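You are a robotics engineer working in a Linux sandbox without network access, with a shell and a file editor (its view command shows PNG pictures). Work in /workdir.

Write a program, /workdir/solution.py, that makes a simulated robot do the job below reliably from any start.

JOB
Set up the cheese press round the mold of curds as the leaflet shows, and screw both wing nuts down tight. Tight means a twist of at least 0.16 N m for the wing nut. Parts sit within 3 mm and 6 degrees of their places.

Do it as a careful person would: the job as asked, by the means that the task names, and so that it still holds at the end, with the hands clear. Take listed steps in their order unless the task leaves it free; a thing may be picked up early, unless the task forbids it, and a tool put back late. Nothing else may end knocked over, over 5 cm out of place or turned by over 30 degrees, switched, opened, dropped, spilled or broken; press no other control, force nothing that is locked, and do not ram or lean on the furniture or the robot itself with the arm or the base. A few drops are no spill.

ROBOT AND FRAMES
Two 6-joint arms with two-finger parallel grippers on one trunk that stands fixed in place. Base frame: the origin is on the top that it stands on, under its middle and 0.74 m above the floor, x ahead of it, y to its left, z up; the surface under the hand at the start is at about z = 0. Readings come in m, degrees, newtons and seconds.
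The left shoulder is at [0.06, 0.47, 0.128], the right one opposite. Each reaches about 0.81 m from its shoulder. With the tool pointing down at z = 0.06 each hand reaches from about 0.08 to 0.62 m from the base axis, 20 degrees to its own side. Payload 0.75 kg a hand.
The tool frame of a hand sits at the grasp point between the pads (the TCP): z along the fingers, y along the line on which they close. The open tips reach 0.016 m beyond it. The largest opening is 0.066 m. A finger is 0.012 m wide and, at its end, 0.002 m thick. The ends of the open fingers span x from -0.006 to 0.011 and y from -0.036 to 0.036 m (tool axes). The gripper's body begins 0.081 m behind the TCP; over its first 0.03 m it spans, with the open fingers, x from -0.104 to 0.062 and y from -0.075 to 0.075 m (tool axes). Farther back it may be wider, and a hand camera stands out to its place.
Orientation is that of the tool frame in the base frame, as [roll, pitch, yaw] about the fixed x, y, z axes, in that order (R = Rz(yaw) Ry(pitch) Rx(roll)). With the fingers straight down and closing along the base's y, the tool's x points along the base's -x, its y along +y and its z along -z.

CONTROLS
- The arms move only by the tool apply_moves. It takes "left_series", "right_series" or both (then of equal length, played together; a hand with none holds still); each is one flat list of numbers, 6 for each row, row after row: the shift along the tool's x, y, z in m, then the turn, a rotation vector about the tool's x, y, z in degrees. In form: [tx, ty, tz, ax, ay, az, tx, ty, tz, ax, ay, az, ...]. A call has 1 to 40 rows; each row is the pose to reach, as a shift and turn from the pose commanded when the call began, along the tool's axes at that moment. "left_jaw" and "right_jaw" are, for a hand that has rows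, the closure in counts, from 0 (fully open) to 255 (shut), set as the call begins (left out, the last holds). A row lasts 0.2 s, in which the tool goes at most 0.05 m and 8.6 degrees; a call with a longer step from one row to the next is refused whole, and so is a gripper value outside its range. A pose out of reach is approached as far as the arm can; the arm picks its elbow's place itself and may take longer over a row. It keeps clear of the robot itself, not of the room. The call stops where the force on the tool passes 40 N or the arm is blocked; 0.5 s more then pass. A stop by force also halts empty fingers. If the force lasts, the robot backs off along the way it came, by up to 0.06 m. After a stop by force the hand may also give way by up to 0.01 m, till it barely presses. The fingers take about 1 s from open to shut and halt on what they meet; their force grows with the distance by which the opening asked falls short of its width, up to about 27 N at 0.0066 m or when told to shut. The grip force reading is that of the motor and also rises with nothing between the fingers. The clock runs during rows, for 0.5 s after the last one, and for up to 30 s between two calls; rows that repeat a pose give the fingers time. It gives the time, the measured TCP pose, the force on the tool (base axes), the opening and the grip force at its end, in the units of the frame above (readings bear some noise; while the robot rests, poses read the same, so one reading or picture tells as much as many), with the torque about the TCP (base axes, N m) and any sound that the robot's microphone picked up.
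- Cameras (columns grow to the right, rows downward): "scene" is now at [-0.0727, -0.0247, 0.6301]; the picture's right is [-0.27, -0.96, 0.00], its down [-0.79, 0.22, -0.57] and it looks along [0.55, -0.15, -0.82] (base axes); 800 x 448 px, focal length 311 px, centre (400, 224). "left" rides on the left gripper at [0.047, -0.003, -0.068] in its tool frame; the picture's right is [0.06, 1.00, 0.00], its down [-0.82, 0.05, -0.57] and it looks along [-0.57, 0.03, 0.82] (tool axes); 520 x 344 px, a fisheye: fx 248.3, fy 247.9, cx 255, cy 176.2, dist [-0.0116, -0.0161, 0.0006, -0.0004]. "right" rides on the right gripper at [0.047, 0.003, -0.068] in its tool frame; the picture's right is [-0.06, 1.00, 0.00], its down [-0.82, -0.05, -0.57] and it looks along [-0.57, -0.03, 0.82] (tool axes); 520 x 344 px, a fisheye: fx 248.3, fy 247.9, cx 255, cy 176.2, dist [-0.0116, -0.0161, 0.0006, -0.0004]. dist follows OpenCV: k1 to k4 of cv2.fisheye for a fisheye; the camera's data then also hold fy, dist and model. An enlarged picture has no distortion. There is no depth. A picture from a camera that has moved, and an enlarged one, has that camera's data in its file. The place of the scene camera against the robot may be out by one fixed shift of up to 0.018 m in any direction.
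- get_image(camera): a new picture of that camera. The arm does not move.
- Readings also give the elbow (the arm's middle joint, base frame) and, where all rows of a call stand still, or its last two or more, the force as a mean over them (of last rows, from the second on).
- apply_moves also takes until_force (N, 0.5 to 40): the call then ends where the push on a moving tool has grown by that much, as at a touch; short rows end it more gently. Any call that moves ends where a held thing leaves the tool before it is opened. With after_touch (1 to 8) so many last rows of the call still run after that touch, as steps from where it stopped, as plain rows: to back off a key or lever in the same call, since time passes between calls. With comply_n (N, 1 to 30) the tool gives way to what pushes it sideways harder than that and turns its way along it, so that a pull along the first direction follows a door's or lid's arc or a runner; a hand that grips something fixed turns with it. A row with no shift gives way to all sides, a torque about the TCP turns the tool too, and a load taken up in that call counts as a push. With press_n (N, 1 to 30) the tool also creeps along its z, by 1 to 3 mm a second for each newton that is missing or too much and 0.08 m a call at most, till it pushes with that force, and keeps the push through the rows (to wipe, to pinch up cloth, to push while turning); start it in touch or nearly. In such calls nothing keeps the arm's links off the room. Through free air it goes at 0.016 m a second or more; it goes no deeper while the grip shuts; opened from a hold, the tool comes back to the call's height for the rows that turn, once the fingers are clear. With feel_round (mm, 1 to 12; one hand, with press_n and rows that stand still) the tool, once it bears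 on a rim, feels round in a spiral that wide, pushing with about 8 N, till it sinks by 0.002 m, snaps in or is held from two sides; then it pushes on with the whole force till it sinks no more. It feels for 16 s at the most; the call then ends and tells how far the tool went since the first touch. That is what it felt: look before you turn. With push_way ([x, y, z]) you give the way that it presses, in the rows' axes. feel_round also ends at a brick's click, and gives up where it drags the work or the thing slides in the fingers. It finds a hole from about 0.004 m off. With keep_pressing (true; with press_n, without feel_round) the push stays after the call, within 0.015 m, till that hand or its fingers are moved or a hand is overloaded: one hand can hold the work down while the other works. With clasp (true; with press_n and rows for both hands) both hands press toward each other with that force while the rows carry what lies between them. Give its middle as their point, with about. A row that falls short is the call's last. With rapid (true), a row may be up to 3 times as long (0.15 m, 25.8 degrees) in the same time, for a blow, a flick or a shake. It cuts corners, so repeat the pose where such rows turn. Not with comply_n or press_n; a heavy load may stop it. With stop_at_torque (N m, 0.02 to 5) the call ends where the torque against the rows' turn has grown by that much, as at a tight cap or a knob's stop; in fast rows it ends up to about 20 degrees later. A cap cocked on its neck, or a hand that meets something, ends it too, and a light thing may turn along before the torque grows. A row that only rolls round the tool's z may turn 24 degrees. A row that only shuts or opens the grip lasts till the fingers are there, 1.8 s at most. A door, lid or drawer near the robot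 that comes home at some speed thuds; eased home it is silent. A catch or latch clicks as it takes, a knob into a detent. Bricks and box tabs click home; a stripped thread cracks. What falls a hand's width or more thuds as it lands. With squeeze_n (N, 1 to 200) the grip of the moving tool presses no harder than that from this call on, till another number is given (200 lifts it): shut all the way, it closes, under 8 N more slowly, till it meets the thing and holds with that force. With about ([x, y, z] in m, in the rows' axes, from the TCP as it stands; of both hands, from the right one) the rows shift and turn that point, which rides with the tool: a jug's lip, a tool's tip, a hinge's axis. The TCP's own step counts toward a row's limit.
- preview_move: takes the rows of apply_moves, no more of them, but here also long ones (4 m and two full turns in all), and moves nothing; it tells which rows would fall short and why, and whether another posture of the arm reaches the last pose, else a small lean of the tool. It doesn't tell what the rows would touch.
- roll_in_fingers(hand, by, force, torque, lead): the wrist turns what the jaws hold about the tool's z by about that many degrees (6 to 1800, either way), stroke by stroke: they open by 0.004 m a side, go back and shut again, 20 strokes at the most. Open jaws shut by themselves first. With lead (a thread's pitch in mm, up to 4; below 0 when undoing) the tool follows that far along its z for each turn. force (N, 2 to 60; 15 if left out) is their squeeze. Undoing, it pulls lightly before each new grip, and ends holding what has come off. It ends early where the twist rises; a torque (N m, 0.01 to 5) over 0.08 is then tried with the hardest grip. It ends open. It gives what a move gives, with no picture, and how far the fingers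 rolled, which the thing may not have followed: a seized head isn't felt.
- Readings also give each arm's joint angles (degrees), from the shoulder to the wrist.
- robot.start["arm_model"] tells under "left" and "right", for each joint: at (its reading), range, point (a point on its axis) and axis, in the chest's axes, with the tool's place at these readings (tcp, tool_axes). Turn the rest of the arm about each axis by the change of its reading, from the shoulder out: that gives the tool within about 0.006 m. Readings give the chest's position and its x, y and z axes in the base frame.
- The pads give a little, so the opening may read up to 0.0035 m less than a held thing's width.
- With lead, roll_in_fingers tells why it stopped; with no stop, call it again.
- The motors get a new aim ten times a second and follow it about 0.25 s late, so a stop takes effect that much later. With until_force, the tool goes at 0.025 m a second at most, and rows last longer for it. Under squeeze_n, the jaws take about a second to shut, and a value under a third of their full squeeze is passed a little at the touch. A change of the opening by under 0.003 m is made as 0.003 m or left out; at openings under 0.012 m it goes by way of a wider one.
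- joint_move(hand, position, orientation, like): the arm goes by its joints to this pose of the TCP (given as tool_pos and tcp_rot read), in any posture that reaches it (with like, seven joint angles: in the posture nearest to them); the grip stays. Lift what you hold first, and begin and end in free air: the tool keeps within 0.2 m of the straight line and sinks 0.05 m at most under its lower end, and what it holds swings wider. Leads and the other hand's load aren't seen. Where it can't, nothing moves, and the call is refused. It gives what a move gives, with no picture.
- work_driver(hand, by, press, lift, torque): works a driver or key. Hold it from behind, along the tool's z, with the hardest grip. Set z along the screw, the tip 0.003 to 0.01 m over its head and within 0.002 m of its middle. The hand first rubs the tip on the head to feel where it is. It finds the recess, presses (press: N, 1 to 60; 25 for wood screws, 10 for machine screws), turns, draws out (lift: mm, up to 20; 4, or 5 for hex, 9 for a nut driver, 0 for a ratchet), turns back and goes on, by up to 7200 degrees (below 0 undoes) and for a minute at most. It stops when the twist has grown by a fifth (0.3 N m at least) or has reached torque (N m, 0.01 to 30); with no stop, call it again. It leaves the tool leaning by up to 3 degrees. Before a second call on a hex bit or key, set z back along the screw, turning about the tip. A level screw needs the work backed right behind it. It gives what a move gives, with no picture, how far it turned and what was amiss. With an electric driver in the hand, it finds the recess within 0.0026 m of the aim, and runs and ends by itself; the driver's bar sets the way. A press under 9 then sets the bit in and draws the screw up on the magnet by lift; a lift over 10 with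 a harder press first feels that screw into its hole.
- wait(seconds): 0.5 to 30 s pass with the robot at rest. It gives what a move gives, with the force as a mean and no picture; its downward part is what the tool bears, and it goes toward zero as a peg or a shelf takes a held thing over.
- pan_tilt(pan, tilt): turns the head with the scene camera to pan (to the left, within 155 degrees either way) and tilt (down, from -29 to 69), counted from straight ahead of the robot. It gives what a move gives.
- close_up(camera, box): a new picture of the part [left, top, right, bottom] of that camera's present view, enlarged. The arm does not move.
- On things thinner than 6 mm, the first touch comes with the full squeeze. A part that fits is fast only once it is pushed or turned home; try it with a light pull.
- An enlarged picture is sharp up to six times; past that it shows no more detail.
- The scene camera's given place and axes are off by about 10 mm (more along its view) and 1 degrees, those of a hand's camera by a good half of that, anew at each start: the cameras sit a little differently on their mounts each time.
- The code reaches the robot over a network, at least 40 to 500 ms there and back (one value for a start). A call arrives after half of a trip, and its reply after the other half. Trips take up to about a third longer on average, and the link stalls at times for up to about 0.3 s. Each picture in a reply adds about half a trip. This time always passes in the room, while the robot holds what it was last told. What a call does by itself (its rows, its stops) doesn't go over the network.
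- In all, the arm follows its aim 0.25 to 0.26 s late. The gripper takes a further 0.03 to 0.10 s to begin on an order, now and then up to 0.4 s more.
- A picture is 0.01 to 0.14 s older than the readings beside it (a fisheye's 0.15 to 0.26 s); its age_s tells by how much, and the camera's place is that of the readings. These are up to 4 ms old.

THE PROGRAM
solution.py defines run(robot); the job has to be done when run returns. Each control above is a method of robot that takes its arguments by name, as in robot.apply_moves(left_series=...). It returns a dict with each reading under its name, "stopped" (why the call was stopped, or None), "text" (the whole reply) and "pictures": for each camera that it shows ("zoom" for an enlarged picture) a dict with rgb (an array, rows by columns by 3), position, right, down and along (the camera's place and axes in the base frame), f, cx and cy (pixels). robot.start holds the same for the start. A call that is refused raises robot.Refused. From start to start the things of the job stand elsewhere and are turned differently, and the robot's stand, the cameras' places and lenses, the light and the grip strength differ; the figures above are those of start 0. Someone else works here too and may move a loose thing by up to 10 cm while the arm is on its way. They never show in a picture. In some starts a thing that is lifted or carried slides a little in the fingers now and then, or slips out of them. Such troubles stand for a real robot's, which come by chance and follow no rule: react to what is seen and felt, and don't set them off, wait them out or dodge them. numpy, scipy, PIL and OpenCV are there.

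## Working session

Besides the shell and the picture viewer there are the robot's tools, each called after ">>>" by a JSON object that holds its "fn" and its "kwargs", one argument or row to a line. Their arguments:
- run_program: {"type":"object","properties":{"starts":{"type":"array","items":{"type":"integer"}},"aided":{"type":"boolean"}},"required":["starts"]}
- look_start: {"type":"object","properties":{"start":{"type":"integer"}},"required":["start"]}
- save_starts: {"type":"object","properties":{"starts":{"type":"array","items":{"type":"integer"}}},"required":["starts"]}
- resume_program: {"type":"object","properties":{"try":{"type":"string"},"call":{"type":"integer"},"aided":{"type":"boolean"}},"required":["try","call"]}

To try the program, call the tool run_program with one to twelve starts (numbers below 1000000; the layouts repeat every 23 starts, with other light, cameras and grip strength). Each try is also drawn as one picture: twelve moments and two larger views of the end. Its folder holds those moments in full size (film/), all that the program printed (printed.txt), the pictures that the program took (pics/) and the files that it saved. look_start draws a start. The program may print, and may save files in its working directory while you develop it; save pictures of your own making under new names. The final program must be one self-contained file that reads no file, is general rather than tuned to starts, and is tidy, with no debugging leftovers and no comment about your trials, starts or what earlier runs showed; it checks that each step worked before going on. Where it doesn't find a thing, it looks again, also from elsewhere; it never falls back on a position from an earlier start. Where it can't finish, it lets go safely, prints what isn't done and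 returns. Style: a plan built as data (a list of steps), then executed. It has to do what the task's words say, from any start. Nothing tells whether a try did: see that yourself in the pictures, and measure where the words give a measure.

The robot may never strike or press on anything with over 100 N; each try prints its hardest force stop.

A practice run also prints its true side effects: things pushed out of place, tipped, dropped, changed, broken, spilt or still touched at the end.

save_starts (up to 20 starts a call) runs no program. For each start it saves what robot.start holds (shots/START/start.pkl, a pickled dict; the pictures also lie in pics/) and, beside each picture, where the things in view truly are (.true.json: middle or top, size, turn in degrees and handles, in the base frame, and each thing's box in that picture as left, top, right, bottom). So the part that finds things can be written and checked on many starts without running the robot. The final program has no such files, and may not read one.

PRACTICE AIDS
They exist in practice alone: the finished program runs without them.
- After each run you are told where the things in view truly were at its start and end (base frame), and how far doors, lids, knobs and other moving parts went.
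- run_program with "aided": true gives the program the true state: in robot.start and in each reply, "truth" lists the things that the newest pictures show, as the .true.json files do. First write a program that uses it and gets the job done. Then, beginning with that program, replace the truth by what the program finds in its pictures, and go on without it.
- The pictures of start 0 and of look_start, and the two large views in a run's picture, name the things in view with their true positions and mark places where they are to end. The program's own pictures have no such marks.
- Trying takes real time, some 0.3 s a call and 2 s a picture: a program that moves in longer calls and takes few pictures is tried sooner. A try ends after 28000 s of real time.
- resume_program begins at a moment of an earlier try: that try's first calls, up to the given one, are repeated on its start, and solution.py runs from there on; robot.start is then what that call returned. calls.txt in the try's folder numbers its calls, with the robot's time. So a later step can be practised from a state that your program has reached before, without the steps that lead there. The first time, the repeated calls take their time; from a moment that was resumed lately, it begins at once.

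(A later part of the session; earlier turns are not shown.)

```bash
cd /workdir; cat src/k_plan.py src/c_zkinds.py
```

```text
# ---------------------------------------------------------------- mounting a part

SPOTS = [(0.14, 0.0)] + [(x, y * side) for side in (-1, 1) for x, y in (
    (0.14, 0.04), (0.14, 0.08), (0.15, 0.13), (0.27, 0.27), (0.38, 0.3), (0.3, 0.37), (0.37, 0.41))]


def seat(bench, step):
    """The place where a step's part is to rest. The stack is kept to the press's axis as far as its play allows."""
    base = bench.mounted[step.base] if step.base else BOARD.at(bench.press)
    threaded = step.kind == 'nut'
    level = ROD_TOP if threaded else base.T[2, 3] + step.rest
    middle = (base.T + 2 * bench.press) / 3 if step.rod is None else bench.press @ shift(y=step.rod * ROD_SIDE)
    mouth = base.T[2, 3] + step.mouth if step.rod is None else ROD_TOP
    highest = max(base.skin(0.02)[:, 2].max(), mouth)
    poses = shift(*middle[:2, 3], level) @ turn('z', heading(bench.press) + np.pi / 2) @ np.array(
        TWO_WAYS if step.kind == 'bar' else ROUND)
    if threaded:
        wrist = bench.arms[step.rod < 0].solve(poses @ KINDS['nut'].grips[0].T)[:, 5]
        poses = poses[np.abs(wrist + 90 * DEG) < 45 * DEG]
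    return Place(poses, highest - level + 0.015, mouth - level, step.give, threaded)


def seated(body, place, step):
    """Whether an upright body rests in the place of a step, which may have rocked up or down by its sway."""
    misses = np.array([body.at(T).leads for T in place.poses]) - body.leads
    return (tilt(body.T) < 4.5 * DEG + step.sway / ROD_SIDE
            and np.abs(misses[0, :, 2].mean()) < place.give + step.sway + 2.5 * MM
            and np.linalg.norm(misses[..., :2], axis=-1).max(-1).min() < (1.5 if step.rod is None else 2.2) * MM)


def serves(arm, T):
    """Whether an arm reaches a pose from straight above."""
    return np.isfinite(strain(arm, T @ np.array(turns([180], 90)), STANDOFF).min())


def rests(bench, body, attitudes, spots):
    """Poses in which a part may be laid down at those of some spots that are level and free."""
    others = [STAND, *(thing for thing in bench.things(body) if thing.solids is not BOARD.solids)]
    size, poses = np.linalg.norm(body.half), []
    laid = [T @ shift(*-body.middle) for T in attitudes]
    laid = [shift(z=-body.at(T).skin(2 * MM)[:, 2].min()) @ T for T in laid]
    for spot in np.array(spots):
        levels = {bench.level(spot + (size + 8 * MM) * T[:2, 0]) for T in turns([0], 45)}
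        middle = np.array([*spot, max(levels)])
        if len(levels) == 1 and min(other.distance(middle[None], 0.2)[0] for other in others) > size + 0.01:
            poses += [shift(*middle) @ T for T in laid]
    return np.array(poses).reshape(-1, 4, 4)


def toward_arm(bench, poses):
    """Those of some lying poses whose top points to the shoulder of an arm that reaches them."""
    chosen = np.zeros(len(poses), bool)
    for arm in bench.arms:
        ways = (arm.shoulder - poses)[:, :2, 3]
        chosen |= ((unit(ways) * poses[:, :2, 2]).sum(1) > np.cos(25 * DEG)) & (np.linalg.norm(ways, axis=1) < 0.5)
    return poses[chosen]


def next_move(bench, body, place):
    """The move that brings a part to its place, or else stands it up near that, lays it better or shifts it."""
    kind, grips = kind_of(body), kind_of(body).turning or kind_of(body).grips
    arms = [arm for arm in bench.arms if serves(arm, shift(z=0.01) @ place.poses[0])] or bench.arms
    handy = [spot for spot in SPOTS if any(serves(arm, shift(*spot)) for arm in arms)]
    move = best_move(bench, kind.grips, body, place)
    move = move or best_move(bench, grips, body, Place(rests(bench, body, turns(kind.settling, 15), handy)))
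    if kind.turning and (not move or (move.place is not place and move.cost > 6)):
        grips = grips + dearer(makeshifts(body), 5)
        lying = toward_arm(bench, rests(bench, body, turns([90, -90], 15), SPOTS))
        move = best_move(bench, grips, body, Place(lying)) or move
    move = move or best_move(bench, grips, body, Place(rests(bench, body, ROUND @ pose(body.T[:3, :3]), SPOTS)))
    if not move:
        raise Setback('no grip is free')
    return move


def mount(bench, step):
    """Puts a part in its place, and makes sure that it rests there."""
    for _ in range(8):
        body = bench.locate(step.kind, seat(bench, step).poses[0])
        place = seat(bench, step)
        if seated(body, place, step):
            bench.mounted[step.name] = squared(body, body.T[2, 3] if place.give else place.poses[0, 2, 3])
            bench.forget(body)
            return
        move = next_move(bench, body, place)
        take(bench, move, body)
        insert(bench, move.arm)
        let_go(bench, move.arm)
    raise Setback('the part does not stay in its place')


# ---------------------------------------------------------------- screwing the nuts down

PITCH = 1.25 * MM
HUB = KINDS['nut'].grips[0]._replace(opening=56 * MM)
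LAST_ROLL = 170 * DEG
# The twist (N m) that the wrist has to read: the 0.16 asked, with ample room for the friction of its joint.
TIGHT = 0.4


def over_hub(arm, nut):
    """The tool pose on a nut's hub, across its wings, from which the wrist has half a turn to go."""
    tools = nut.T @ np.array(TWO_WAYS) @ HUB.T
    return tools[np.abs(arm.solve(tools)[:, 5] + 80 * DEG).argmin()]


def find_nut(bench, arm, name):
    """Measures where a nut on its rod stands under the open hand, and how it is turned."""
    nut, others = bench.mounted[name], bench.things(bench.mounted[name])
    views, spread = [arm.look(surroundings(nut, 0.015))], np.array([1.5, 1.5, 0.5, 0.2, 0.2, 10])
    starts = [fitted(nut.at(nut.T @ T), views, spread, (3, 2, 1), others, nut.T) for T in turns([0], 12, yaw_range=180)]
    start = max(starts, key=lambda body: edge_support(body, views, others))
    support, seen = best_fit(start, views, spread, others, start.T)
    if support < 0.4:
        raise Setback(f'the {name} is not seen on its rod')
    bench.mounted[name] = squared(seen, nut.T[2, 3])
    return over_hub(arm, bench.mounted[name])


def reach_nut(bench, arm, name):
    """Brings the open hand down round a nut on its rod."""
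    bench.park(but=arm)
    arm.set_gap(HUB.opening)
    bench.travel(arm, arm.solve(shift(z=STANDOFF) @ over_hub(arm, bench.mounted[name])))
    tool = find_nut(bench, arm, name)
    arm.roll(arm.solve(tool)[5] - arm.q[5])
    align(arm, shift(z=STANDOFF) @ tool, FINGER_TIPS, 2 * MM)
    slide(arm, tool)


def half_turn(bench, arm, name, step):
    """Takes a nut by its hub and gives it half a turn, in steps. Returns the twist at which it halted, if it did."""
    back = arm.solve(over_hub(arm, bench.mounted[name]))[5] - arm.q[5]
    if abs(back) > 10 * DEG:
        arm.roll(back)
    align(arm, find_nut(bench, arm, name), FINGER_TIPS, 1.0 * MM)
    arm.set_gap(0)
    if abs(arm.gap - HUB.width + 1.5 * MM) > 3 * MM:
        raise Setback(f'the fingers missed the {name}')
    nut, before, twist = bench.mounted[name], arm.q[5], 0.0
    if arm.roll(min(np.pi, LAST_ROLL - before), step, stop_at_torque=0.18):
        last = min(arm.q[5] + 45 * DEG, LAST_ROLL)
        while twist < TIGHT and arm.q[5] < last and not arm.roll(2.5 * DEG):
            twist = arm.twist
    turned = arm.q[5] - before
    bench.mounted[name] = nut.at(nut.T @ shift(z=-PITCH * turned / (2 * np.pi)) @ turn('z', -turned))
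    arm.send(arm.q[None], free=False)
    arm.set_gap(HUB.opening)
    return twist


def screw(bench, step):
    """Turns a nut down till it is a gap above its collar or, with no gap, till it is tight on it."""
    arm, collar = bench.arms[step.rod < 0], bench.mounted[step.collar]

    def gap():
        return bench.mounted[step.nut].T[2, 3] - collar.T[2, 3] - 2 * collar.middle[2]

    reach_nut(bench, arm, step.nut)
    for _ in range(30):
        twist = half_turn(bench, arm, step.nut, 22 * DEG if gap() > 1.5 * MM else 8 * DEG)
        if twist > TIGHT or gap() < (step.gap or -3 * MM):
            break
    slide(arm, shift(z=STANDOFF) @ arm.T)
    if not step.gap:
        find_nut(bench, arm, step.nut)
        nut = bench.inspect(bench.mounted[step.nut])
        if nut and tilt(nut.T) < 10 * DEG:
            bench.mounted[step.nut] = squared(nut, nut.T[2, 3])
        if twist < TIGHT or abs(gap()) > 3.5 * MM:
            raise Setback(f'the {step.nut} is not tight on its collar')
        print(f'The {step.nut} bore a twist of {twist:.2f} N m.')


# ---------------------------------------------------------------- the job

Mount = collections.namedtuple('Mount', 'name kind base rest mouth rod give sway', defaults=(None, None, 0.0, 0.0))
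Screw = collections.namedtuple('Screw', 'name nut collar rod gap')
Look = collections.namedtuple('Look', 'name method')
ACTIONS = {Look: lambda bench, step: step.method(bench), Mount: mount, Screw: screw}
PLAN = [
    Look('calibrating the arms', Bench.calibrate),
    Look('finding the parts', Bench.survey),
    Mount('drip pan', 'pan', None, SLAB[2], SLAB[2] + 14 * MM),
    Mount('mold', 'mold', 'drip pan', 4 * MM, 10 * MM),
    Mount('follower', 'follower', 'mold', 52 * MM, 85 * MM, give=10 * MM),
    Mount('pusher', 'pusher', 'follower', 10 * MM, 32 * MM, give=8 * MM),
    Mount('cross bar', 'bar', 'pusher', 50 * MM, rod=0, give=2 * MM),
    Mount('right collar', 'collar', 'cross bar', 20 * MM, rod=-1, sway=8 * MM),
    Mount('left collar', 'collar', 'cross bar', 20 * MM, rod=1, sway=8 * MM),
    Mount('right wing nut', 'nut', 'right collar', None, rod=-1, give=5 * MM),
    Mount('left wing nut', 'nut', 'left collar', None, rod=1, give=5 * MM),
    Screw('running the left wing nut down', 'left wing nut', 'left collar', 1, 1.2 * MM),
    Screw('tightening the right wing nut', 'right wing nut', 'right collar', -1, None),
    Screw('tightening the left wing nut', 'left wing nut', 'left collar', 1, None),
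]
TRIES = 12


def clear_hands(bench):
    """Sets down what the hands hold and raises them well above everything."""
    for arm in bench.arms:
        if arm.load:
            put_back(bench, arm)
        elif arm.grips:
            arm.set_gap(arm.gap + 14 * MM)
        with contextlib.suppress(Setback):
            rise_by(arm, 0.26 - arm.T[2, 3])


def recover(bench):
    """Frees the hands after a setback and looks at everything anew."""
    clear_hands(bench)
    if bench.boards:
        bench.survey()


def finish(bench):
    clear_hands(bench)
    bench.park()


def persist(bench, name, action):
    """Tries an action again and again till it works. Returns whether it did."""
    for attempt in range(TRIES):
        try:
            if attempt:
                recover(bench)
            action()
            return True
        except (Setback, ValueError, bench.robot.Refused) as setback:
            print(f'Setback with {name}: {setback}')
    return False


def run(robot):
    bench, steps = Bench(robot), list(PLAN)
    while steps and persist(bench, steps[0].name, lambda: ACTIONS[type(steps[0])](bench, steps[0])):
        steps.pop(0)
    persist(bench, 'clearing the hands', lambda: finish(bench))
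    print('Not done: ' + ', '.join(step.name for step in steps) if steps else 'The press is set up and tight.')


def turns(tilts, yaw_step, spins=(0,), yaw_range=360):
    """Turns of a part: spun about its axis, tilted, then turned about the upright; in degrees."""
    return [turn('z', yaw * DEG) @ turn('x', tilted * DEG) @ turn('z', spin * DEG)
            for tilted in tilts for yaw in range(0, yaw_range, yaw_step) for spin in spins]


def pinches(place, width, depths, leans, slacks=(14,)):
    """Grips about a pose on a part, closing along its y and leaning about it; in mm and degrees.

    The depth is how far the finger tips reach beyond that pose, the slack how much wider they open.
    """
    return [Grip(place @ turn('y', np.pi + lean * DEG) @ shift(z=depth * MM - TIP), width * MM,
                 (width + slack) * MM, (depths[0] - depth) / 10 + (slacks[0] - slack) / 10)
            for depth in depths for lean in leans for slack in slacks]


def wall_pinches(radius, top, width, depth):
    return [grip for side in (-1, 1)
            for grip in pinches(shift(*millimetres(0, side * radius, top - depth + 7)), width, [7], range(-20, 21, 5))]


def end_pinches(length, depths, leans, slacks):
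    """Grips on the two end faces of a round part."""
    return [grip for side in (-1, 1) for grip in pinches(
        shift(z=length / 2 * MM) @ turn('x', side * np.pi / 2), length, depths, leans, slacks)]


def scoops():
    """Grips on the wings of a nut that lie flat on something: the finger tips go right down to it."""
    grips = []
    for side, lean in itertools.product((-90, 90), np.arange(-37.5, 38, 7.5)):
        depth = (1.1 - 6.5 * abs(np.sin(lean * DEG))) / np.cos(lean * DEG)
        grips += pinches(WING_TIPS, 42, [depth], [side + lean], (14, 8))
    return [grip._replace(sink=2 * MM) for grip in grips]


def makeshifts(body):
    """Grips from all sides across the middle of a small part as it lies. It may turn as the fingers close."""
    skin, grips = body.skin(2 * MM) - body.centre, []
    for T, lean in itertools.product(turns([0], 15), range(-50, 51, 10)):
        x, y, z = (skin @ T[:3, :3]).T / MM
        depth = min((-z.min() - 2 - 6.5 * abs(np.sin(lean * DEG))) / np.cos(lean * DEG), 8)
        width = np.ptp(y[np.abs(x) < 8])
        slack = 2 * np.abs(y).max() + 7 - width
        grips += pinches(inverse(body.T) @ shift(*body.centre) @ T, width, [depth, depth - 3], [lean], [slack])
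    return [grip for grip in grips if grip.opening < OPENING]


def dearer(grips, cost):
    return [grip._replace(cost=grip.cost + cost) for grip in grips]


# A kind of part has: its shape and number, its tint, the turns in which it usually or seldom lies, the
# turns that leave it alike, how far it may shift in the fingers, grips to mount it and to turn it over,
# and the tilts from which it settles upright when it is let go.
Kind = collections.namedtuple('Kind', 'shape count tint usual odd symmetries play grips turning settling',
                              defaults=([], [0]))
# A grip has: the tool's pose on the part, the part's width there, the fingers' opening beforehand, its cost,
# how far the finger tips may press on what is under the part, and how far above its rest the part is let go.
Grip = collections.namedtuple('Grip', 'T width opening cost sink hover', defaults=(0.0, 0.0))
UPRIGHT, ROUND, TWO_WAYS = [np.eye(4)], turns([0], 10), turns([0], 180)
SOME_LEAN, ANY_LEAN = np.arange(-30, 31, 7.5), np.arange(-180, 180, 7.5)
ALONG_X = turn('z', np.pi / 2)
WING_TIPS = shift(z=15 * MM) @ ALONG_X
ONE_WING = [grip._replace(hover=3.5 * MM) for side in (-1, 1) for grip in pinches(
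    shift(side * 16.3 * MM, 0, 14.8 * MM) @ turn('y', side * 58 * DEG) @ ALONG_X, 15.8, [7, 5, 3],
    [face + lean for face in (-90, 90) for lean in range(-40, 41, 10)], (9, 5))]
PLAY = (3, 0.7, 3, 3, 8, 3)
KINDS = {
    'pan': Kind(PAN, 1, 'plain', UPRIGHT, turns([7], 45), ROUND, (1.5, 0.4, 2, 0.4, 0.6, 3),
                wall_pinches(68.3, 22, 3, 15)),
    'mold': Kind(MOLD, 1, 'plain', UPRIGHT, turns([8], 45), ROUND, PLAY, wall_pinches(48.75, 85, 3, 24)),
    'follower': Kind(FOLLOWER, 1, 'yellow', UPRIGHT, turns([10], 45), ROUND, PLAY,
                     pinches(shift(z=23 * MM), 25, [8], SOME_LEAN)),
    'pusher': Kind(PUSHER, 1, 'wood', UPRIGHT + turns([90], 10), [turn('x', np.pi), *turns([20], 45)], ROUND, PLAY,
                   pinches(shift(z=32 * MM), 42, [12], SOME_LEAN, (16, 10)),
                   pinches(shift(z=28 * MM) @ ALONG_X, 42, [10, 6], ANY_LEAN, (16, 10))
                   + dearer(end_pinches(50, [0, -8], [0], (12, 7)), 3), [0, 10]),
    'bar': Kind(BAR, 1, 'brown', turns([0], 4, yaw_range=180), [], TWO_WAYS, PLAY,
                pinches(shift(z=10 * MM), 36, [6, 4], range(-25, 26, 5), (16, 10))),
    'collar': Kind(COLLAR, 2, 'black', UPRIGHT + turns([45], 30) + turns([90], 30, yaw_range=180), turns([25, 65], 30),
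                   ROUND + [shift(z=14 * MM) @ T for T in turns([180], 10)], PLAY,
                   pinches(shift(z=7 * MM), 22, [5, 3, 1], SOME_LEAN, (14, 8)),
                   pinches(shift(z=7 * MM) @ ALONG_X, 22, [5, 3, 1], ANY_LEAN, (14, 8))
                   + dearer(end_pinches(14, [4, 0, -3], [0], (10, 6)), 3), [0, 15, 30]),
    'nut': Kind(NUT, 2, 'yellow', turns([0], 20, yaw_range=180) + turns([90, 135], 20),
                turns([25, 65, 115, 160], 20) + turns([90], 20, (-20, 20)), TWO_WAYS, (3, 1, 3, 9, 9, 9),
                pinches(shift(z=10 * MM), 18, [6, 4], [0], (14, 8)),
                pinches(WING_TIPS, 42, [7, 5, 3], ANY_LEAN, (14, 8))
                + end_pinches(13, [6, 3, 0, -2, -4], range(-40, 41, 10), (10, 6)) + dearer(ONE_WING, 1)
                + dearer(pinches(shift(z=9 * MM), 18, [4, 1], range(-60, 61, 10), (12, 6)), 2) + dearer(scoops(), 4),
                [0, 15, -15, 30, -30]),
}


def name_of(body):
    return next(name for name, kind in KINDS.items() if kind.shape.solids is body.solids)


def kind_of(body):
    return KINDS[name_of(body)]


def upright(body):
    """The body in that of its like poses which has its top most nearly up."""
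    return body.at(max((body.T @ T for T in kind_of(body).symmetries), key=lambda T: round(T[2, 2], 6)))


def squared(body, level):
    """The body stood exactly upright on a level."""
    return body.at(shift(*body.T[:2, 3], level) @ turn('z', heading(body.T)))
```

```bash
cd /workdir; cat dev/aid.py; cat dev/trace.py; cat dev/rec.py; grep SETBACK runs/038_*/trace.txt
```

```text
U6=np.array([MM]*3+[DEG]*3)
def truth_of(b,r=None):
    r=r or b.robot.get_image(camera='scene')
    return r['truth']
def frame_of(b):
    cy=round(b.press[1,3]/0.05)*0.05
    return b.press@shift(-0.305,-cy)
def keep(views,name='views.pkl'):
    pickle.dump([(tag,dict(rgb=v.raw,f=v.f,cx=v.centre[0]+.5,cy=v.centre[1]+.5),v.T,hand) for tag,v,hand in views],open(name,'wb'))
_vi=View.__init__
def _init(s,p,T,*a): _vi(s,p,T,*a); s.raw=np.asarray(p['rgb'],np.uint8)
View.__init__=_init

# ---- dev tracing
import os
_T=dict(n=0,views=[],b=None,F=None)
def _calls(): return len(_T['b'].robot.log)-1 if _T['b'] else 0
_tf=open('trace.txt','w')
def _say(*a): print(f'[{_calls()}]',*a,file=_tf,flush=True)
_print=print
def print(*a,**k): _print(*a,**k) if k or not str(a[0]).startswith('Setback') else None
def _kind(body): return next((k for k,v in KINDS.items() if v.shape.solids is body.solids),'?')
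def _truth(body):
    for n,k,r in _T['b'].robot.log[::-1][:3]:
        if r.get('truth'):
            c=[carry(_T.setdefault('F0',frame_of(_T['b'])),t['centre'])-body.centre for t in r['truth'] if _kind(body) in t['name']]
            if c: return 'err '+str(-min(c,key=np.linalg.norm)/MM)
    return ''
def _pic(tag,view,bodies,others=()):
    im=view.raw.copy()
    for b,col in [(b,(0,255,0)) for b in bodies]:
        P,_=b.outline(view.eye,7/view.scale(b.centre),[o for o in (*others,*view.screens) if o.solids is not b.solids])
        for u in view.project(P):
            if abs(u).max()<5000: cv2.circle(im,tuple(np.round(u*16).astype(int).tolist()),14,col,-1,cv2.LINE_AA,4)
    _T['n']+=1; cv2.imwrite(f"v{_T['n']:03d}_{_calls()}_{tag}.jpg",im[...,::-1])
def _pk(b): return (_kind(b) if _kind(b)!='?' else next((k for k in('PRESS','BOARD','PEGS','HAND') if globals()[k].solids is b.solids),'fingers'),b.T,b.half)
def _keep(tag,views,body,others,**k):
    _T['views'].append(dict(tag=tag,call=_calls(),body=_pk(body),others=[_pk(o) for o in others],truth=_T['b'].robot.log[-1][2].get('truth'),F=frame_of(_T['b']),
        views=[(dict(jpg=cv2.imencode('.jpg',v.raw,[1,97])[1],f=v.f,cx=v.centre[0]+.5,cy=v.centre[1]+.5),v.T,[_pk(o) for o in v.screens],v.white) for v in views],**k))
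def _wrap(holder,name):
    def deco(f):
        old=holder[name] if isinstance(holder,dict) else getattr(holder,name)
        new=lambda *a,**k:f(old,*a,**k)
        holder.__setitem__(name,new) if isinstance(holder,dict) else setattr(holder,name,new)
    return deco
G=globals()
@_wrap(Bench,'__init__')
def _(old,s,r):
    _T['b']=s; old(s,r)
    if 'STATE' in G:
        restored(r,s)
        while PLAN[0].name!=FROM: PLAN.pop(0)
    if 'LAST' in G:
        while PLAN[-1].name!=LAST: PLAN.pop()
@_wrap(Arm,'look')
def _(old,s,p): _T['arm']=s; _T['view']=old(s,p); return _T['view']
@_wrap(Setback,'__init__')
def _(old,s,*a): old(s,*a); _say('SETBACK',*a,[f.name for f in traceback.extract_stack()[-9:-2] if f.name not in('_','<lambda>')])
@_wrap(Bench,'find_loose')
def _(old,s,names,views):
    t=_time.process_time(); r=old(s,names,views); _say('found',len(views),'views',round(_time.process_time()-t),'s',{k:[(b.centre/MM).round().astype(int).tolist() for b in v] for k,v in s.loose.items() if v and k in names})
    if _T.setdefault('sv',0) or len(views)>2:
        for v in views: _pic('survey',v,sum(s.loose.values(),[]))
    _T['sv']+=1
@_wrap(Bench,'follow_press')
def _(old,s):
    p=s.press; _T.setdefault('F0',frame_of(s)); old(s)
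    if p is not s.press: _say('PRESS MOVED',difference(s.press,p)/UNITS)
@_wrap(G,'adjust_arm')
def _(old,arm,press,sights):
    r=old(arm,press,sights)
    if len(sights)>=9: _say('calib',arm.side,len(sights),f'{r:.2f}',arm.offsets/DEG)
    return r
@_wrap(G,'recognised')
def _(old,kind,views,guess,others):
    s,b=old(kind,views,guess,others); _say(' seen',_kind(b),f'{s:.2f}',b.centre/MM,f'tilt {tilt(b.T)/DEG:.1f} roll {np.arcsin(b.T[2,0])/DEG:.0f}',_truth(b))
    for v in views: _pic('seen_'+_kind(b),v,[b],others)
    _keep('seen',views,guess,others,result=b.T); return s,b
@_wrap(G,'best_fit')
def _(old,body,views,spread,others,P):
    s,b=old(body,views,spread,others,P)
    if spread[0]==3.5: return s,b
    if _T['arm'].load or s<0.6: _say('  held',_kind(b),f'{s:.2f}',(difference(inverse(P)@b.T@inverse(body.T)@P,np.eye(4))/UNITS).round(1),f'gap {_T["arm"].gap/MM:.1f}',_truth(b))
    for view in views: _pic('held_'+_kind(b),view,[b],others)
    _keep('held',views,body,others,result=b.T,tool=P,held=True); return s,b
@_wrap(G,'check_unmoved')
def _(old,bench,arm,body,guess):
    try: old(bench,arm,body,guess)
    except Setback: _pic('moved_'+_kind(body),_T['view'],[body],bench.things(guess)); _say('  ',_truth(body)); raise
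    finally: _keep('unmoved',[_T['view']],body,bench.things(guess),tool=arm.T)
@_wrap(G,'best_move')
def _(old,bench,grips,body,place):
    t=_time.process_time(); m=old(bench,grips,body,place); t=round(_time.process_time()-t,1)
    if not m: _say(' no move',t); return m
    ln=lambda T:round(np.arccos(np.clip(-T[2,2],-1,1))/DEG)
    _say(' move',m.arm.side,f'cost {m.cost:.2f} width {m.grip.width/MM:.0f} open {m.grip.opening/MM:.0f} gripcost {m.grip.cost:.2f} lean',ln(m.body.T@m.grip.T),ln(m.goal@m.grip.T),'to',m.goal[:3,3]/MM,round(tilt(m.goal)/DEG),t,'s','G:'+('scoop' if m.grip.sink else 'tips' if m.grip.width>.02 else 'wing' if abs(carry(m.grip.T,[0,0,TIP])[0])>.009 else 'hub') if _kind(body)=='nut' else ''); return m
@_wrap(G,'lower')
def _(old,arm,start,level,*a):
    p=(arm.T@arm.load.T)[:3,3]; h=old(arm,start,level,*a); _say('  lowered',(p/MM).round(1),'->',((arm.T@arm.load.T)[:3,3]/MM).round(1),f'left {h/MM:.1f}',arm.readings[arm.side+'_ft_force'],_truth(arm.carried()[0])); return h
@_wrap(G,'start_thread')
def _(old,arm):
    z=arm.T[2,3]; r=old(arm); _say('  thread',r,f'dz {(arm.T[2,3]-z)/MM:.1f}',arm.force,f'gap {arm.gap/MM:.1f}',_truth(arm.carried()[0])); return r
@_wrap(G,'half_turn')
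def _(old,bench,arm,name,*a):
    c=_calls(); r=old(bench,arm,name,*a); L=[x[2] for x in bench.robot.log[c:] if 'stop_at_torque' in x[1]][-1]
    if L['stopped'] or np.linalg.norm(L[arm.side+'_ft_force'])>12: _say('  turn',arm.side,f'twist {r:.2f} z {bench.mounted[name].T[2,3]/MM:.1f} calls {_calls()-c}',L[arm.side+'_ft_force'],_truth(bench.mounted[name]),(L['stopped'] or '')[:60])
    return r
@_wrap(G,'align')
def _(old,arm,T,points,tol,*a):
    c=_calls(); r=old(arm,T,points,tol,*a)
    if _calls()-c>5: _say('  align',_calls()-c,'calls',(difference(arm.T,T)/UNITS).round(1))
    return r
def checkpoint(bench,name):
    _say('STEP',name,'t',max(a.readings['clock'] for a in bench.arms))
    def arm(a):
        d={k:v for k,v in a.__dict__.items() if k not in('robot','readings','given','friction','load','lens','move')}
        d['lens']={**a.lens,'rgb':a.lens['rgb'].shape}
        return d,copy.deepcopy(a.friction.__dict__),(a.given.shoulder,a.given.links),a.load and _pk(a.load)
    o=bench.overview
    if not o: return
    rest={k:v for k,v in bench.__dict__.items() if k not in('mistaken','robot','arms','overview','boards','loose','mounted','leaflet')}
    _T.setdefault('states',{})[name]=pickle.dumps(dict(calls=_calls()+_T.get('before',0),rest=rest,leaflet=bench.leaflet.T,over=(o.T,o.f,o.centre,o.size,o.white),boards=[_pk(b) for b in bench.boards],
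        loose={k:[b.T for b in v] for k,v in bench.loose.items()},mounted={k:_pk(b) for k,b in bench.mounted.items()},arms=[arm(a) for a in bench.arms]))
def _unpk(p): return (KINDS[p[0]].shape if p[0] in KINDS else G[p[0]]).at(p[1])
def restored(robot,b):
    import base64
    S=pickle.loads(base64.b64decode(STATE));  b.mistaken=[]; b.__dict__.update(S['rest']); r=robot.wait(seconds=0.5); _T['before']=S['calls']
    b.leaflet=LEAFLET.at(S.get('leaflet',b.press@shift(0.24)))
    o=b.overview=View.__new__(View); o.T,o.f,o.centre,o.size,o.white=S['over']; o.screens=()
    b.boards=[_unpk(p) for p in S['boards']]; b.loose={k:[KINDS[k].shape.at(T) for T in v] for k,v in S['loose'].items()}; b.mounted={k:_unpk(p) for k,p in S['mounted'].items()}; b.arms=[]
    for d,f,g,l in S['arms']:
        a=Arm.__new__(Arm); a.__dict__.update(d); a.robot,a.readings,a.given,a.friction,a.load=robot,r,Linkage(*g),Friction(),l and _unpk(l)
        a.move=None; a.friction.__dict__.update(f); a.lens['rgb']=np.zeros(a.lens['rgb']); b.arms.append(a)
    return b
@_wrap(G,'persist')
def _(old,bench,name,action):
    checkpoint(bench,name); return old(bench,name,action)
@_wrap(Rec,'save')
def _(old,s):
    old(s); pickle.dump(_T['views'],open('views.pkl','wb')); pickle.dump(_T.get('states'),open('states.pkl','wb')); print('cpu',round(_time.process_time()))


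# ---- dev recorder
import pickle, time as _time, traceback
class Rec:
    def __init__(s, robot):
        s._r = robot; s.start = robot.start; s.Refused = robot.Refused; s.log = [('start', {}, robot.start)]
    def __getattr__(s, name):
        def f(**kw):
            try:
                r = getattr(s._r, name)(**kw)
            except s.Refused as e:
                s.log.append((name, kw, {'refused': str(e)})); raise
            s.log.append((name, kw, r)); return r
        return f
    def save(s):
        out = []
        for n, k, r in s.log:
            r = dict(r)
            r['pictures'] = {c: {**p, 'rgb': cv2.imencode('.jpg', np.asarray(p['rgb']), [1, 96])[1] if False else None} for c, p in r.get('pictures', {}).items()}
            out.append((n, k, r))
        pickle.dump(out, open('log.pkl', 'wb'))
def run(robot):
    np.set_printoptions(precision=2, suppress=True, linewidth=170)
    rec = Rec(robot)
    try:
        main(rec)
    except Exception:
        print(traceback.format_exc())
    finally:
        rec.save()
runs/038_start76/trace.txt:[511] SETBACK the part has been moved ['persist', 'mount', 'take', 'check_unmoved']
runs/038_start82/trace.txt:[403] SETBACK the part sits too crookedly in the fingers ['persist', 'mount', 'insert', 'goal_for']
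runs/038_start82/trace.txt:[487] SETBACK the part sits too crookedly in the fingers ['persist', 'mount', 'insert', 'goal_for']
runs/038_start82/trace.txt:[576] SETBACK the right hand is held back ['persist', 'mount', 'take', 'align']
runs/038_start82/trace.txt:[590] SETBACK the right hand is held back ['persist', 'mount', 'take', 'align']
runs/038_start82/trace.txt:[603] SETBACK the right hand is held back ['persist', 'mount', 'take', 'align']
runs/038_start83/trace.txt:[224] SETBACK the right arm was stopped: stopped in row 8 (right hand): the held thing left the tool; the commanded pose is now the measured one ['persist', 'mount', 'take', 'lift', 'rise_by', 'slide']
runs/038_start83/trace.txt:[288] SETBACK the part has been moved ['persist', 'mount', 'take', 'check_unmoved']
runs/038_start83/trace.txt:[465] SETBACK the right arm was stopped: stopped in row 8 (right hand): the held thing left the tool; the commanded pose is now the measured one ['persist', 'mount', 'take', 'lift', 'rise_by', 'slide']
runs/038_start83/trace.txt:[516] SETBACK the right arm was stopped: stopped in row 8 (right hand): the held thing left the tool; the commanded pose is now the measured one ['persist', 'mount', 'take', 'lift', 'rise_by', 'slide']
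runs/038_start83/trace.txt:[562] SETBACK the left arm was stopped: stopped in row 6 (left hand): the held thing left the tool; the commanded pose is now the measured one ['persist', 'mount', 'take', 'lift', 'rise_by', 'slide']
runs/038_start83/trace.txt:[596] SETBACK the left arm was stopped: stopped in row 6 (left hand): the held thing left the tool; the commanded pose is now the measured one ['persist', 'mount', 'take', 'lift', 'rise_by', 'slide']
runs/038_start84/trace.txt:[189] SETBACK the part has been moved ['persist', 'mount', 'take', 'check_unmoved']
runs/038_start84/trace.txt:[339] SETBACK the right hand is held back ['persist', 'mount', 'insert', 'align']
runs/038_start87/trace.txt:[377] SETBACK the part sits too crookedly in the fingers ['persist', 'mount', 'insert', 'goal_for']
runs/038_start87/trace.txt:[426] SETBACK the part sits too crookedly in the fingers ['persist', 'mount', 'insert', 'goal_for']
runs/038_start87/trace.txt:[465] SETBACK the part sits too crookedly in the fingers ['persist', 'mount', 'insert', 'goal_for']
runs/038_start92/trace.txt:[196] SETBACK the part has been moved ['persist', 'mount', 'take', 'check_unmoved']
runs/038_start95/trace.txt:[419] SETBACK the part has been moved ['persist', 'mount', 'take', 'check_unmoved']
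runs/038_start95/trace.txt:[509] SETBACK the fingers missed the part ['main', 'persist', 'mount', 'take']
```

```bash
cd /workdir; cat src/d_arm.py src/e_motion.py
```

```text
# ---------------------------------------------------------------- arms

JOINTS = [0, 1, 3, 4, 5, 6]
TOOL_AXES = pose([[0, 0, 1], [0, 1, 0], [-1, 0, 0]])
ELBOW_CRANK = np.arctan2(0.06, 0.3)
DEAD_BAND = np.array([0.1, 0.3, 0.4, 0.22, 0.18, 0.1]) * DEG
DEAD_BAND_BY_REACH = np.array([0, 1.1, 0, 0, 0, 0]) * DEG


class Linkage:
    """The kinematics of an arm with a given shoulder, link lengths and errors of its joint readings."""

    def __init__(self, shoulder, links, offsets=np.zeros(6)):
        self.shoulder, self.links, self.offsets = shoulder, links, offsets

    def frames(self, q):
        """The frames at the elbow, at the wrist and at the tool."""
        a = np.moveaxis(q + self.offsets, -1, 0)
        upper, fore, hand = self.links
        elbow = (self.shoulder @ turn('z', a[0]) @ turn('y', a[1] + ELBOW_CRANK) @ shift(z=upper)
                 @ turn('y', a[2] - ELBOW_CRANK - np.pi / 2))
        wrist = elbow @ shift(fore) @ turn('x', a[3]) @ turn('y', a[4])
        return elbow, wrist, wrist @ turn('x', a[5]) @ shift(hand) @ TOOL_AXES

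    def forward(self, q):
        return self.frames(q)[2]

    def solve(self, T):
        """The joint readings for tool poses, not a number where they are out of reach."""
        upper, fore, hand = self.links
        T = inverse(self.shoulder) @ T
        x, y, z = np.moveaxis(T[..., :3, 3] - hand * T[..., :3, 2], -1, 0)
        waist, level = np.arctan2(y, x), np.hypot(x, y)
        cosine = (level ** 2 + z ** 2 - upper ** 2 - fore ** 2) / (2 * upper * fore)
        bend = np.arccos(np.where(np.abs(cosine) <= 1, cosine, np.nan))
        lean = np.arctan2(level, z) - np.arctan2(fore * np.sin(bend), upper + fore * np.cos(bend))
        rest = turn('y', np.pi / 2 - lean - bend) @ turn('z', -waist) @ T @ TOOL_AXES.T
        angles = [waist, lean - ELBOW_CRANK, bend + ELBOW_CRANK, np.arctan2(rest[..., 1, 0], -rest[..., 2, 0]),
                  np.arccos(np.clip(rest[..., 0, 0], -1, 1)), np.arctan2(rest[..., 0, 1], rest[..., 0, 2])]
        return wrapped(np.stack(angles, -1) - self.offsets)


class Friction:
    """A Kalman filter for each joint: how far its command leads its reading, and how wide its dead band is."""

    def __init__(self):
        self.scale = np.ones(6)
        self.forget()

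    def forget(self):
        self.lead = np.zeros(6)
        self.doubt = np.tile(np.diag([DEG, 0.35]) ** 2, (6, 1, 1))

    def learn(self, band, moved):
        size, moving = np.linalg.norm(moved), np.abs(moved) > 0.15 * DEG
        self.doubt += np.diag([0.04 * DEG + 0.03 * size, 0.01 + 0.1 * size]) ** 2
        slopes = np.stack([np.ones(6), band * np.sign(np.where(moving, moved, self.lead))], -1)
        slopes *= (moving | (np.abs(self.lead) > band * self.scale))[:, None]
        shared = np.einsum('nij,nj->ni', self.doubt, slopes)
        gain = shared / ((shared * slopes).sum(1, keepdims=True) + (0.2 * DEG) ** 2)
        miss = self.lead - slopes[:, 1] * self.scale
        self.lead -= gain[:, 0] * miss
        self.scale = np.clip(self.scale + gain[:, 1] * miss, 0.3, 2.5)
        self.doubt -= gain[:, :, None] * shared[:, None]


class Arm(Linkage):
    """One arm as calibrated. Its linkage `given` is the one by which the robot reads and commands it."""

    def __init__(self, robot, side):
        self.robot, self.side, self.readings = robot, side, robot.start
        self.outward = 1 if side == 'left' else -1
        model = robot.start['arm_model'][side]
        shoulder, elbow, wrist = np.array(model['point'])[[1, 3, 5]]
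        super().__init__(pose(position=shoulder + np.round(robot.start['chest position'], 3)),
                         np.linalg.norm([elbow - shoulder, wrist - elbow, model['tcp'] - wrist], axis=1))
        self.given = Linkage(self.shoulder, self.links)
        self.limits = np.array(model['range'])[JOINTS] * DEG
        self.limits[2], self.limits[4, 0] = (24 * DEG, 174 * DEG), 12 * DEG
        self.lens = robot.start['pictures'][side]
        self.mount = self.given_mount = inverse(self.T) @ camera_pose(self.lens)
        self.friction = Friction()
        self.white = self.load = self.move = None

    def leeway(self, q):
        """How far joint angles are from the limits, a stretched elbow and a straight wrist."""
        return np.nan_to_num(np.minimum(q - self.limits[:, 0], self.limits[:, 1] - q).min(-1), nan=-1.0)

    @property
    def q(self):
        turned = Rotation.from_euler('xyz', self.readings[self.side + '_tcp_rot'], degrees=True)
        return self.given.solve(pose(turned.as_matrix(), self.readings[self.side + '_tool_pos']))

    @property
    def T(self):
        return self.forward(self.q)

    @property
    def gap(self):
        return self.readings[self.side + '_finger_gap']

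    @property
    def grips(self):
        """Whether the fingers are shut on something."""
        return self.gap > 0.7 * MM and self.readings[self.side + '_gripper_force'] > 8

    @property
    def force(self):
        return np.array(self.readings[self.side + '_ft_force'])

    @property
    def twist(self):
        """The torque against a roll about the tool's z."""
        return -self.T[:3, 2] @ self.readings[self.side + '_ft_torque']

    def look(self, points):
        """An enlarged picture from the hand's camera of the part of its view that holds the points."""
        local = carry(inverse(self.T @ self.mount), points)
        angles = np.arctan2(np.linalg.norm(local[:, :2], axis=1, keepdims=True), local[:, 2:])
        pixels = self.lens['f'] * angles * unit(local[:, :2]) + [self.lens['cx'], self.lens['cy']]
        inset = np.array([60, 0])
        box = framed(pixels, inset, np.array(self.lens['rgb'].shape[1::-1]) - inset, 50)
        picture = self.robot.close_up(camera=self.side, box=box)['pictures']['zoom']
        return View(picture, self.T @ self.mount, self.white, [fingers(self.gap).at(self.T)] + self.carried())

    def carried(self):
        return [self.load.at(self.T @ self.load.T)] if self.load else []

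    def dead_band(self, q):
        wrist = self.frames(q)[1][..., :2, 3]
        reach = np.linalg.norm(wrist - self.shoulder[:2, 3], axis=-1, keepdims=True)
        return DEAD_BAND + DEAD_BAND_BY_REACH * np.maximum(reach - 0.18, 0)

    def rows(self, aims):
        """The rows, in the robot's terms, that command the joints to some aims; they turn on past 180 degrees."""
        steps = inverse(self.given.forward(self.q + self.friction.lead)) @ self.given.forward(np.array(aims))
        rows = difference(steps, np.eye(4)) / ([1] * 3 + [DEG] * 3)
        for before, spin in zip(rows[:, 3:], rows[1:, 3:]):
            if np.linalg.norm(spin - before) > 180:
                spin -= 360 * unit(spin)
        return rows

    def command(self, rows, **options):
        """One call with rows in the robot's terms. Returns why it was stopped, if it was."""
        self.readings = self.robot.apply_moves(**{self.side + '_series': np.ravel(rows).tolist()}, **options)
        if self.readings['stopped']:
            self.friction.forget()
        elif 'out of reach' in self.readings['text']:
            self.friction.forget()
            raise Setback(f'the {self.side} arm cannot reach there')
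        return self.readings['stopped']

    def roll(self, angle, step=22 * DEG, **options):
        """Turns the last joint and leaves the commands of the others as they are."""
        rows = 1 + int(abs(angle) / step)
        shares = np.minimum(np.arange(1, rows + 3) / rows, 1)
        aim = self.q + self.friction.lead + angle * np.eye(6)[5]
        stopped = self.command(np.outer(shares, angle / DEG * np.eye(6)[5]), **options)
        if not stopped:
            self.friction.lead = aim - self.q
        return stopped

    def set_gap(self, gap):
        self.roll(0.0, **{self.side + '_jaw': int(round(255 * (1 - np.clip(gap / OPENING, 0, 1))))})
        self.friction.doubt[:, 0, 0] += (0.3 * DEG) ** 2

    def send(self, path, free=True, **options):
        """One call that takes the joints along a path, leading each by its friction.

        Nothing is learnt from it unless the hand is free. Returns why it was stopped, if it was.
        """
        before, friction = self.q, self.friction
        bands, aims, last = self.dead_band(path) * friction.scale, [], before
        lead = np.clip(friction.lead, -bands[0], bands[0])
        for q, band in zip(path, bands):
            moving = np.abs(q - last) > 0.06 * DEG
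            lead, last = np.where(moving, np.sign(q - last) * band, lead), np.where(moving, q, last)
            aims.append(q + lead)
        stopped = self.command(self.rows(aims), **options)
        if not stopped:
            friction.lead = aims[-1] - self.q
            if free:
                friction.learn(self.dead_band(self.q), self.q - before)
        return stopped


# ---------------------------------------------------------------- ways through the room

ROW_SHIFT, ROW_TURN = 0.035, 7 * DEG
STANDOFF = 0.04
JOINT_COST = np.array([1.0, 1.0, 1.0, 0.3, 0.4, 0.15])


def hand_balls(gap, load=None):
    """Balls (x, y, z, radius) that fill the gripper and its load, in the tool's frame."""
    fine = fingers(gap).skin(3 * MM)
    points = [fingers(gap).skin(12 * MM), fine[fine[:, 2] > 6 * MM]] + ([load.skin(12 * MM)] if load else [])
    return np.concatenate([PALM, np.pad(np.concatenate(points), ((0, 0), (0, 1)))])


def clearance(arm, q, balls, obstacles):
    """How far the arm stays from the obstacles, for each row of joint angles."""
    elbow, wrist, tool = arm.frames(q)
    forearm = carry(elbow, np.linspace(0.06, 0.26, 6)[:, None] * [1, 0, 0])
    centres = np.concatenate([carry(tool, balls[:, :3]), forearm], -2)
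    radii = np.concatenate([balls[:, 3], np.full(6, 0.04)])
    return np.min([(body.distance(centres, 0.08) - radii).min(-1) for body in obstacles], 0)


def joint_line(arm, a, b, step=ROW_SHIFT, turn_step=ROW_TURN):
    """Rows from joint angles a to b, none of which moves the tool by more than a step."""
    tools = arm.forward(np.linspace(a, b, 21))
    moves = difference(inverse(tools[:-1]) @ tools[1:], np.eye(4))
    rows = 20 * max(np.linalg.norm(moves[:, :3], axis=1).max() / step,
                    np.linalg.norm(moves[:, 3:], axis=1).max() / turn_step)
    return np.linspace(a, b, int(rows) + 2)[1:]


def foot_room(arm, q, balls):
    """About how far the hand stays from the zone round the arm's foot that the robot keeps it out of."""
    return clearance(arm.given, q, balls, [FOOT_ZONE.at(arm.given.shoulder)])


def raised(arm, T, height):
    """A tool pose raised by a height: straight up or, near the arm's foot, slanting away from that."""
    away = (T - arm.shoulder)[:2, 3]
    return shift(*unit(away) * height / 2 * (np.linalg.norm(away) < 0.17), height) @ T


def admitted(arm, T, gap):
    """Whether the robot lets the hand, opened to a gap, come down to a pose near the arm's foot."""
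    if foot_room(arm, arm.solve(T), hand_balls(gap)) > 0.02:
        return True
    if abs(arm.gap - gap) > 3 * MM:
        arm.set_gap(gap)
    T = shift(*3 * MM * unit((arm.shoulder - T)[:2, 3])) @ T
    way = arm.solve(np.array([shift(0.06, 0, 0.1) @ T, T @ shift(z=-STANDOFF), T, raised(arm, T, STANDOFF)]))
    way = way[np.isfinite(way).all(1)]
    rows = arm.rows([*joint_line(arm, arm.q, way[0], 0.1, 20 * DEG), *way[1:]])
    return "robot's body" not in arm.robot.preview_move(**{arm.side + '_series': rows.ravel().tolist()})['text']


def detours(arm, ends):
    """Joint angles beside the line between two ends, drawn back and up, with the tool's lean kept."""
    lifts = shift(*np.transpose(corners((0, -0.08, -0.15), [0], (0.02, 0.06, 0.11, 0.17))))
    steps = np.array([[waist * arm.outward, shoulder, elbow, 0, -shoulder - elbow, 0] for waist, shoulder, elbow
                      in corners((0, 18), (0, -7, -15, -28, -45), (-15, 0, 15, 35))]) * DEG
    vias = (np.linspace(*ends, 3)[:, None] + steps).reshape(-1, 6)
    vias[:, 4] = np.minimum(vias[:, 4], arm.limits[4, 1] - 4 * DEG)
    vias = np.concatenate([vias, arm.solve(lifts[:, None] @ arm.forward(ends)).reshape(-1, 6)])
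    return vias[arm.leeway(vias) > 3 * DEG]


def route(arm, goal, balls, obstacles, margin, allowed=None):
    """The corners of the shortest way to joint angles that keeps a margin round the obstacles."""
    def room(q):
        return np.minimum(clearance(arm, q, balls, obstacles), foot_room(arm, q, balls))

    def blocked(i, j):
        q = joint_line(arm, stops[i], stops[j], 12 * MM, 6 * DEG)
        if allowed and not allowed(arm.forward(q)).all():
            return True
        gone = np.arange(1, len(q) + 1)
        wanted = np.minimum(margin, np.minimum(needed[i] + 2 * MM * gone, needed[j] + 2 * MM * (len(q) - gone)))
        return any(np.any(room(q[k::4]) < wanted[k::4]) for k in (2, 0, 1, 3) if k < len(q))

    ends = np.array([arm.q, goal])
    vias = detours(arm, ends)
    if allowed:
        vias = vias[allowed(arm.forward(vias))]
    stops = np.concatenate([ends, vias[room(vias) > margin + 5 * MM]])
    needed = np.minimum(room(stops) - 2 * MM, margin)
    costs = np.linalg.norm((stops[:, None] - stops) * JOINT_COST, axis=-1) + 0.1
    clear = set()
    for _ in range(400):
        before = dijkstra(costs, indices=0, return_predecessors=True)[1]
        if before[1] < 0:
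            break
        way = [1]
        while way[0]:
            way.insert(0, before[way[0]])
        for i, j in zip(way, way[1:]):
            if (i, j) not in clear and blocked(i, j):
                costs[i, j] = np.inf
                costs[[i, j]] *= 1.05
                break
            clear.add((i, j))
        else:
            return stops[way[1:]]
    raise Setback(f'the {arm.side} arm finds no free way')


def follow(arm, goal, step=ROW_SHIFT, **options):
    """Moves straight by the joints, starting gently, and comes to rest. Returns why it was stopped, if it was."""
    line = joint_line(arm, arm.q, goal, step)
    rows = np.concatenate([[(arm.q + line[0]) / 2], line, [goal]])
    for part in np.array_split(rows, 1 + len(rows) // 40):
        stopped = arm.send(part, **options)
        if stopped:
            return stopped
    return None


def straight(arm, T, step=10 * MM):
    """Rows of joint angles that take the tool along a straight line to a pose, or None if the arm cannot."""
    start = arm.T
    whole = difference(T, start)
    rows = 1 + int(max(np.linalg.norm(whole[:3]) / step, np.linalg.norm(whole[3:]) / (4 * DEG)))
    path = arm.solve(np.array([nudged(start, whole * share) for share in np.linspace(0, 1, rows + 1)[1:]]))
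    return path if np.abs(np.diff([arm.q, *path], axis=0)).max() < 45 * DEG else None


def slide(arm, T, step=10 * MM, **options):
    """Takes the tool along a straight line to a pose near by."""
    path = straight(arm, T, step)
    if path is None:
        raise Setback(f'the {arm.side} arm cannot reach there')
    stopped = arm.send(np.concatenate([path, path[-1:]]), **options)
    if stopped:
        raise Setback(f'the {arm.side} arm was stopped: {stopped}')


def rise_by(arm, height, step=10 * MM):
    """Raises the tool by a height, or by as much of it as the arm can."""
    for rise in np.arange(height, 5 * MM, -0.01):
        T = raised(arm, arm.T, rise)
        if arm.leeway(arm.solve(T)) > 0.5 * DEG and straight(arm, T) is not None:
            slide(arm, T, step)
            return


def align(arm, T, points, tolerance):
    """Corrects the tool's pose till some points that ride with it are where that pose would have them."""
    def miss():
        return np.linalg.norm((carry(T, points) - carry(arm.T, points)) * [1, 1, 0.5], axis=-1).max()

    for attempt in range(6):
        if miss() < tolerance:
            return
        slide(arm, T)
        force = np.linalg.norm(arm.force)
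        if (attempt or force > 22) and miss() > (6 * MM if force < 15 else 3 * MM if force < 22 else tolerance):
            raise Setback(f'the {arm.side} hand is held back')


def viewpoints(arm, aim, distance, obstacles, margin, chance, size=1500):
    """Joint angles, drawn by chance, from which the hand's camera looks down on a point."""
    draw = chance.uniform
    tools = (turn('z', draw(-np.pi, np.pi, size)) @ turn('y', np.pi + draw(0, 50 * DEG, size))
             @ turn('z', draw(-np.pi, np.pi, size)))
    sights = distance * draw(0.8, 1.2, (size, 1)) * unit(draw([-0.25, -0.6, 1], [0.25, -0.25, 1], (size, 3)))
    tools[:, :3, 3] = aim - np.einsum('nij,nj->ni', tools[:, :3, :3], carry(arm.mount, sights))
    q = arm.solve(tools)
    q = q[(arm.leeway(q) > 8 * DEG) & (unit((tools @ arm.mount)[:, :3, 3] - aim)[:, 2] > 0.7)]
    balls = hand_balls(OPENING)
    return q[(clearance(arm, q, balls, obstacles) > margin) & (foot_room(arm, q, balls) > 0.02)]
```

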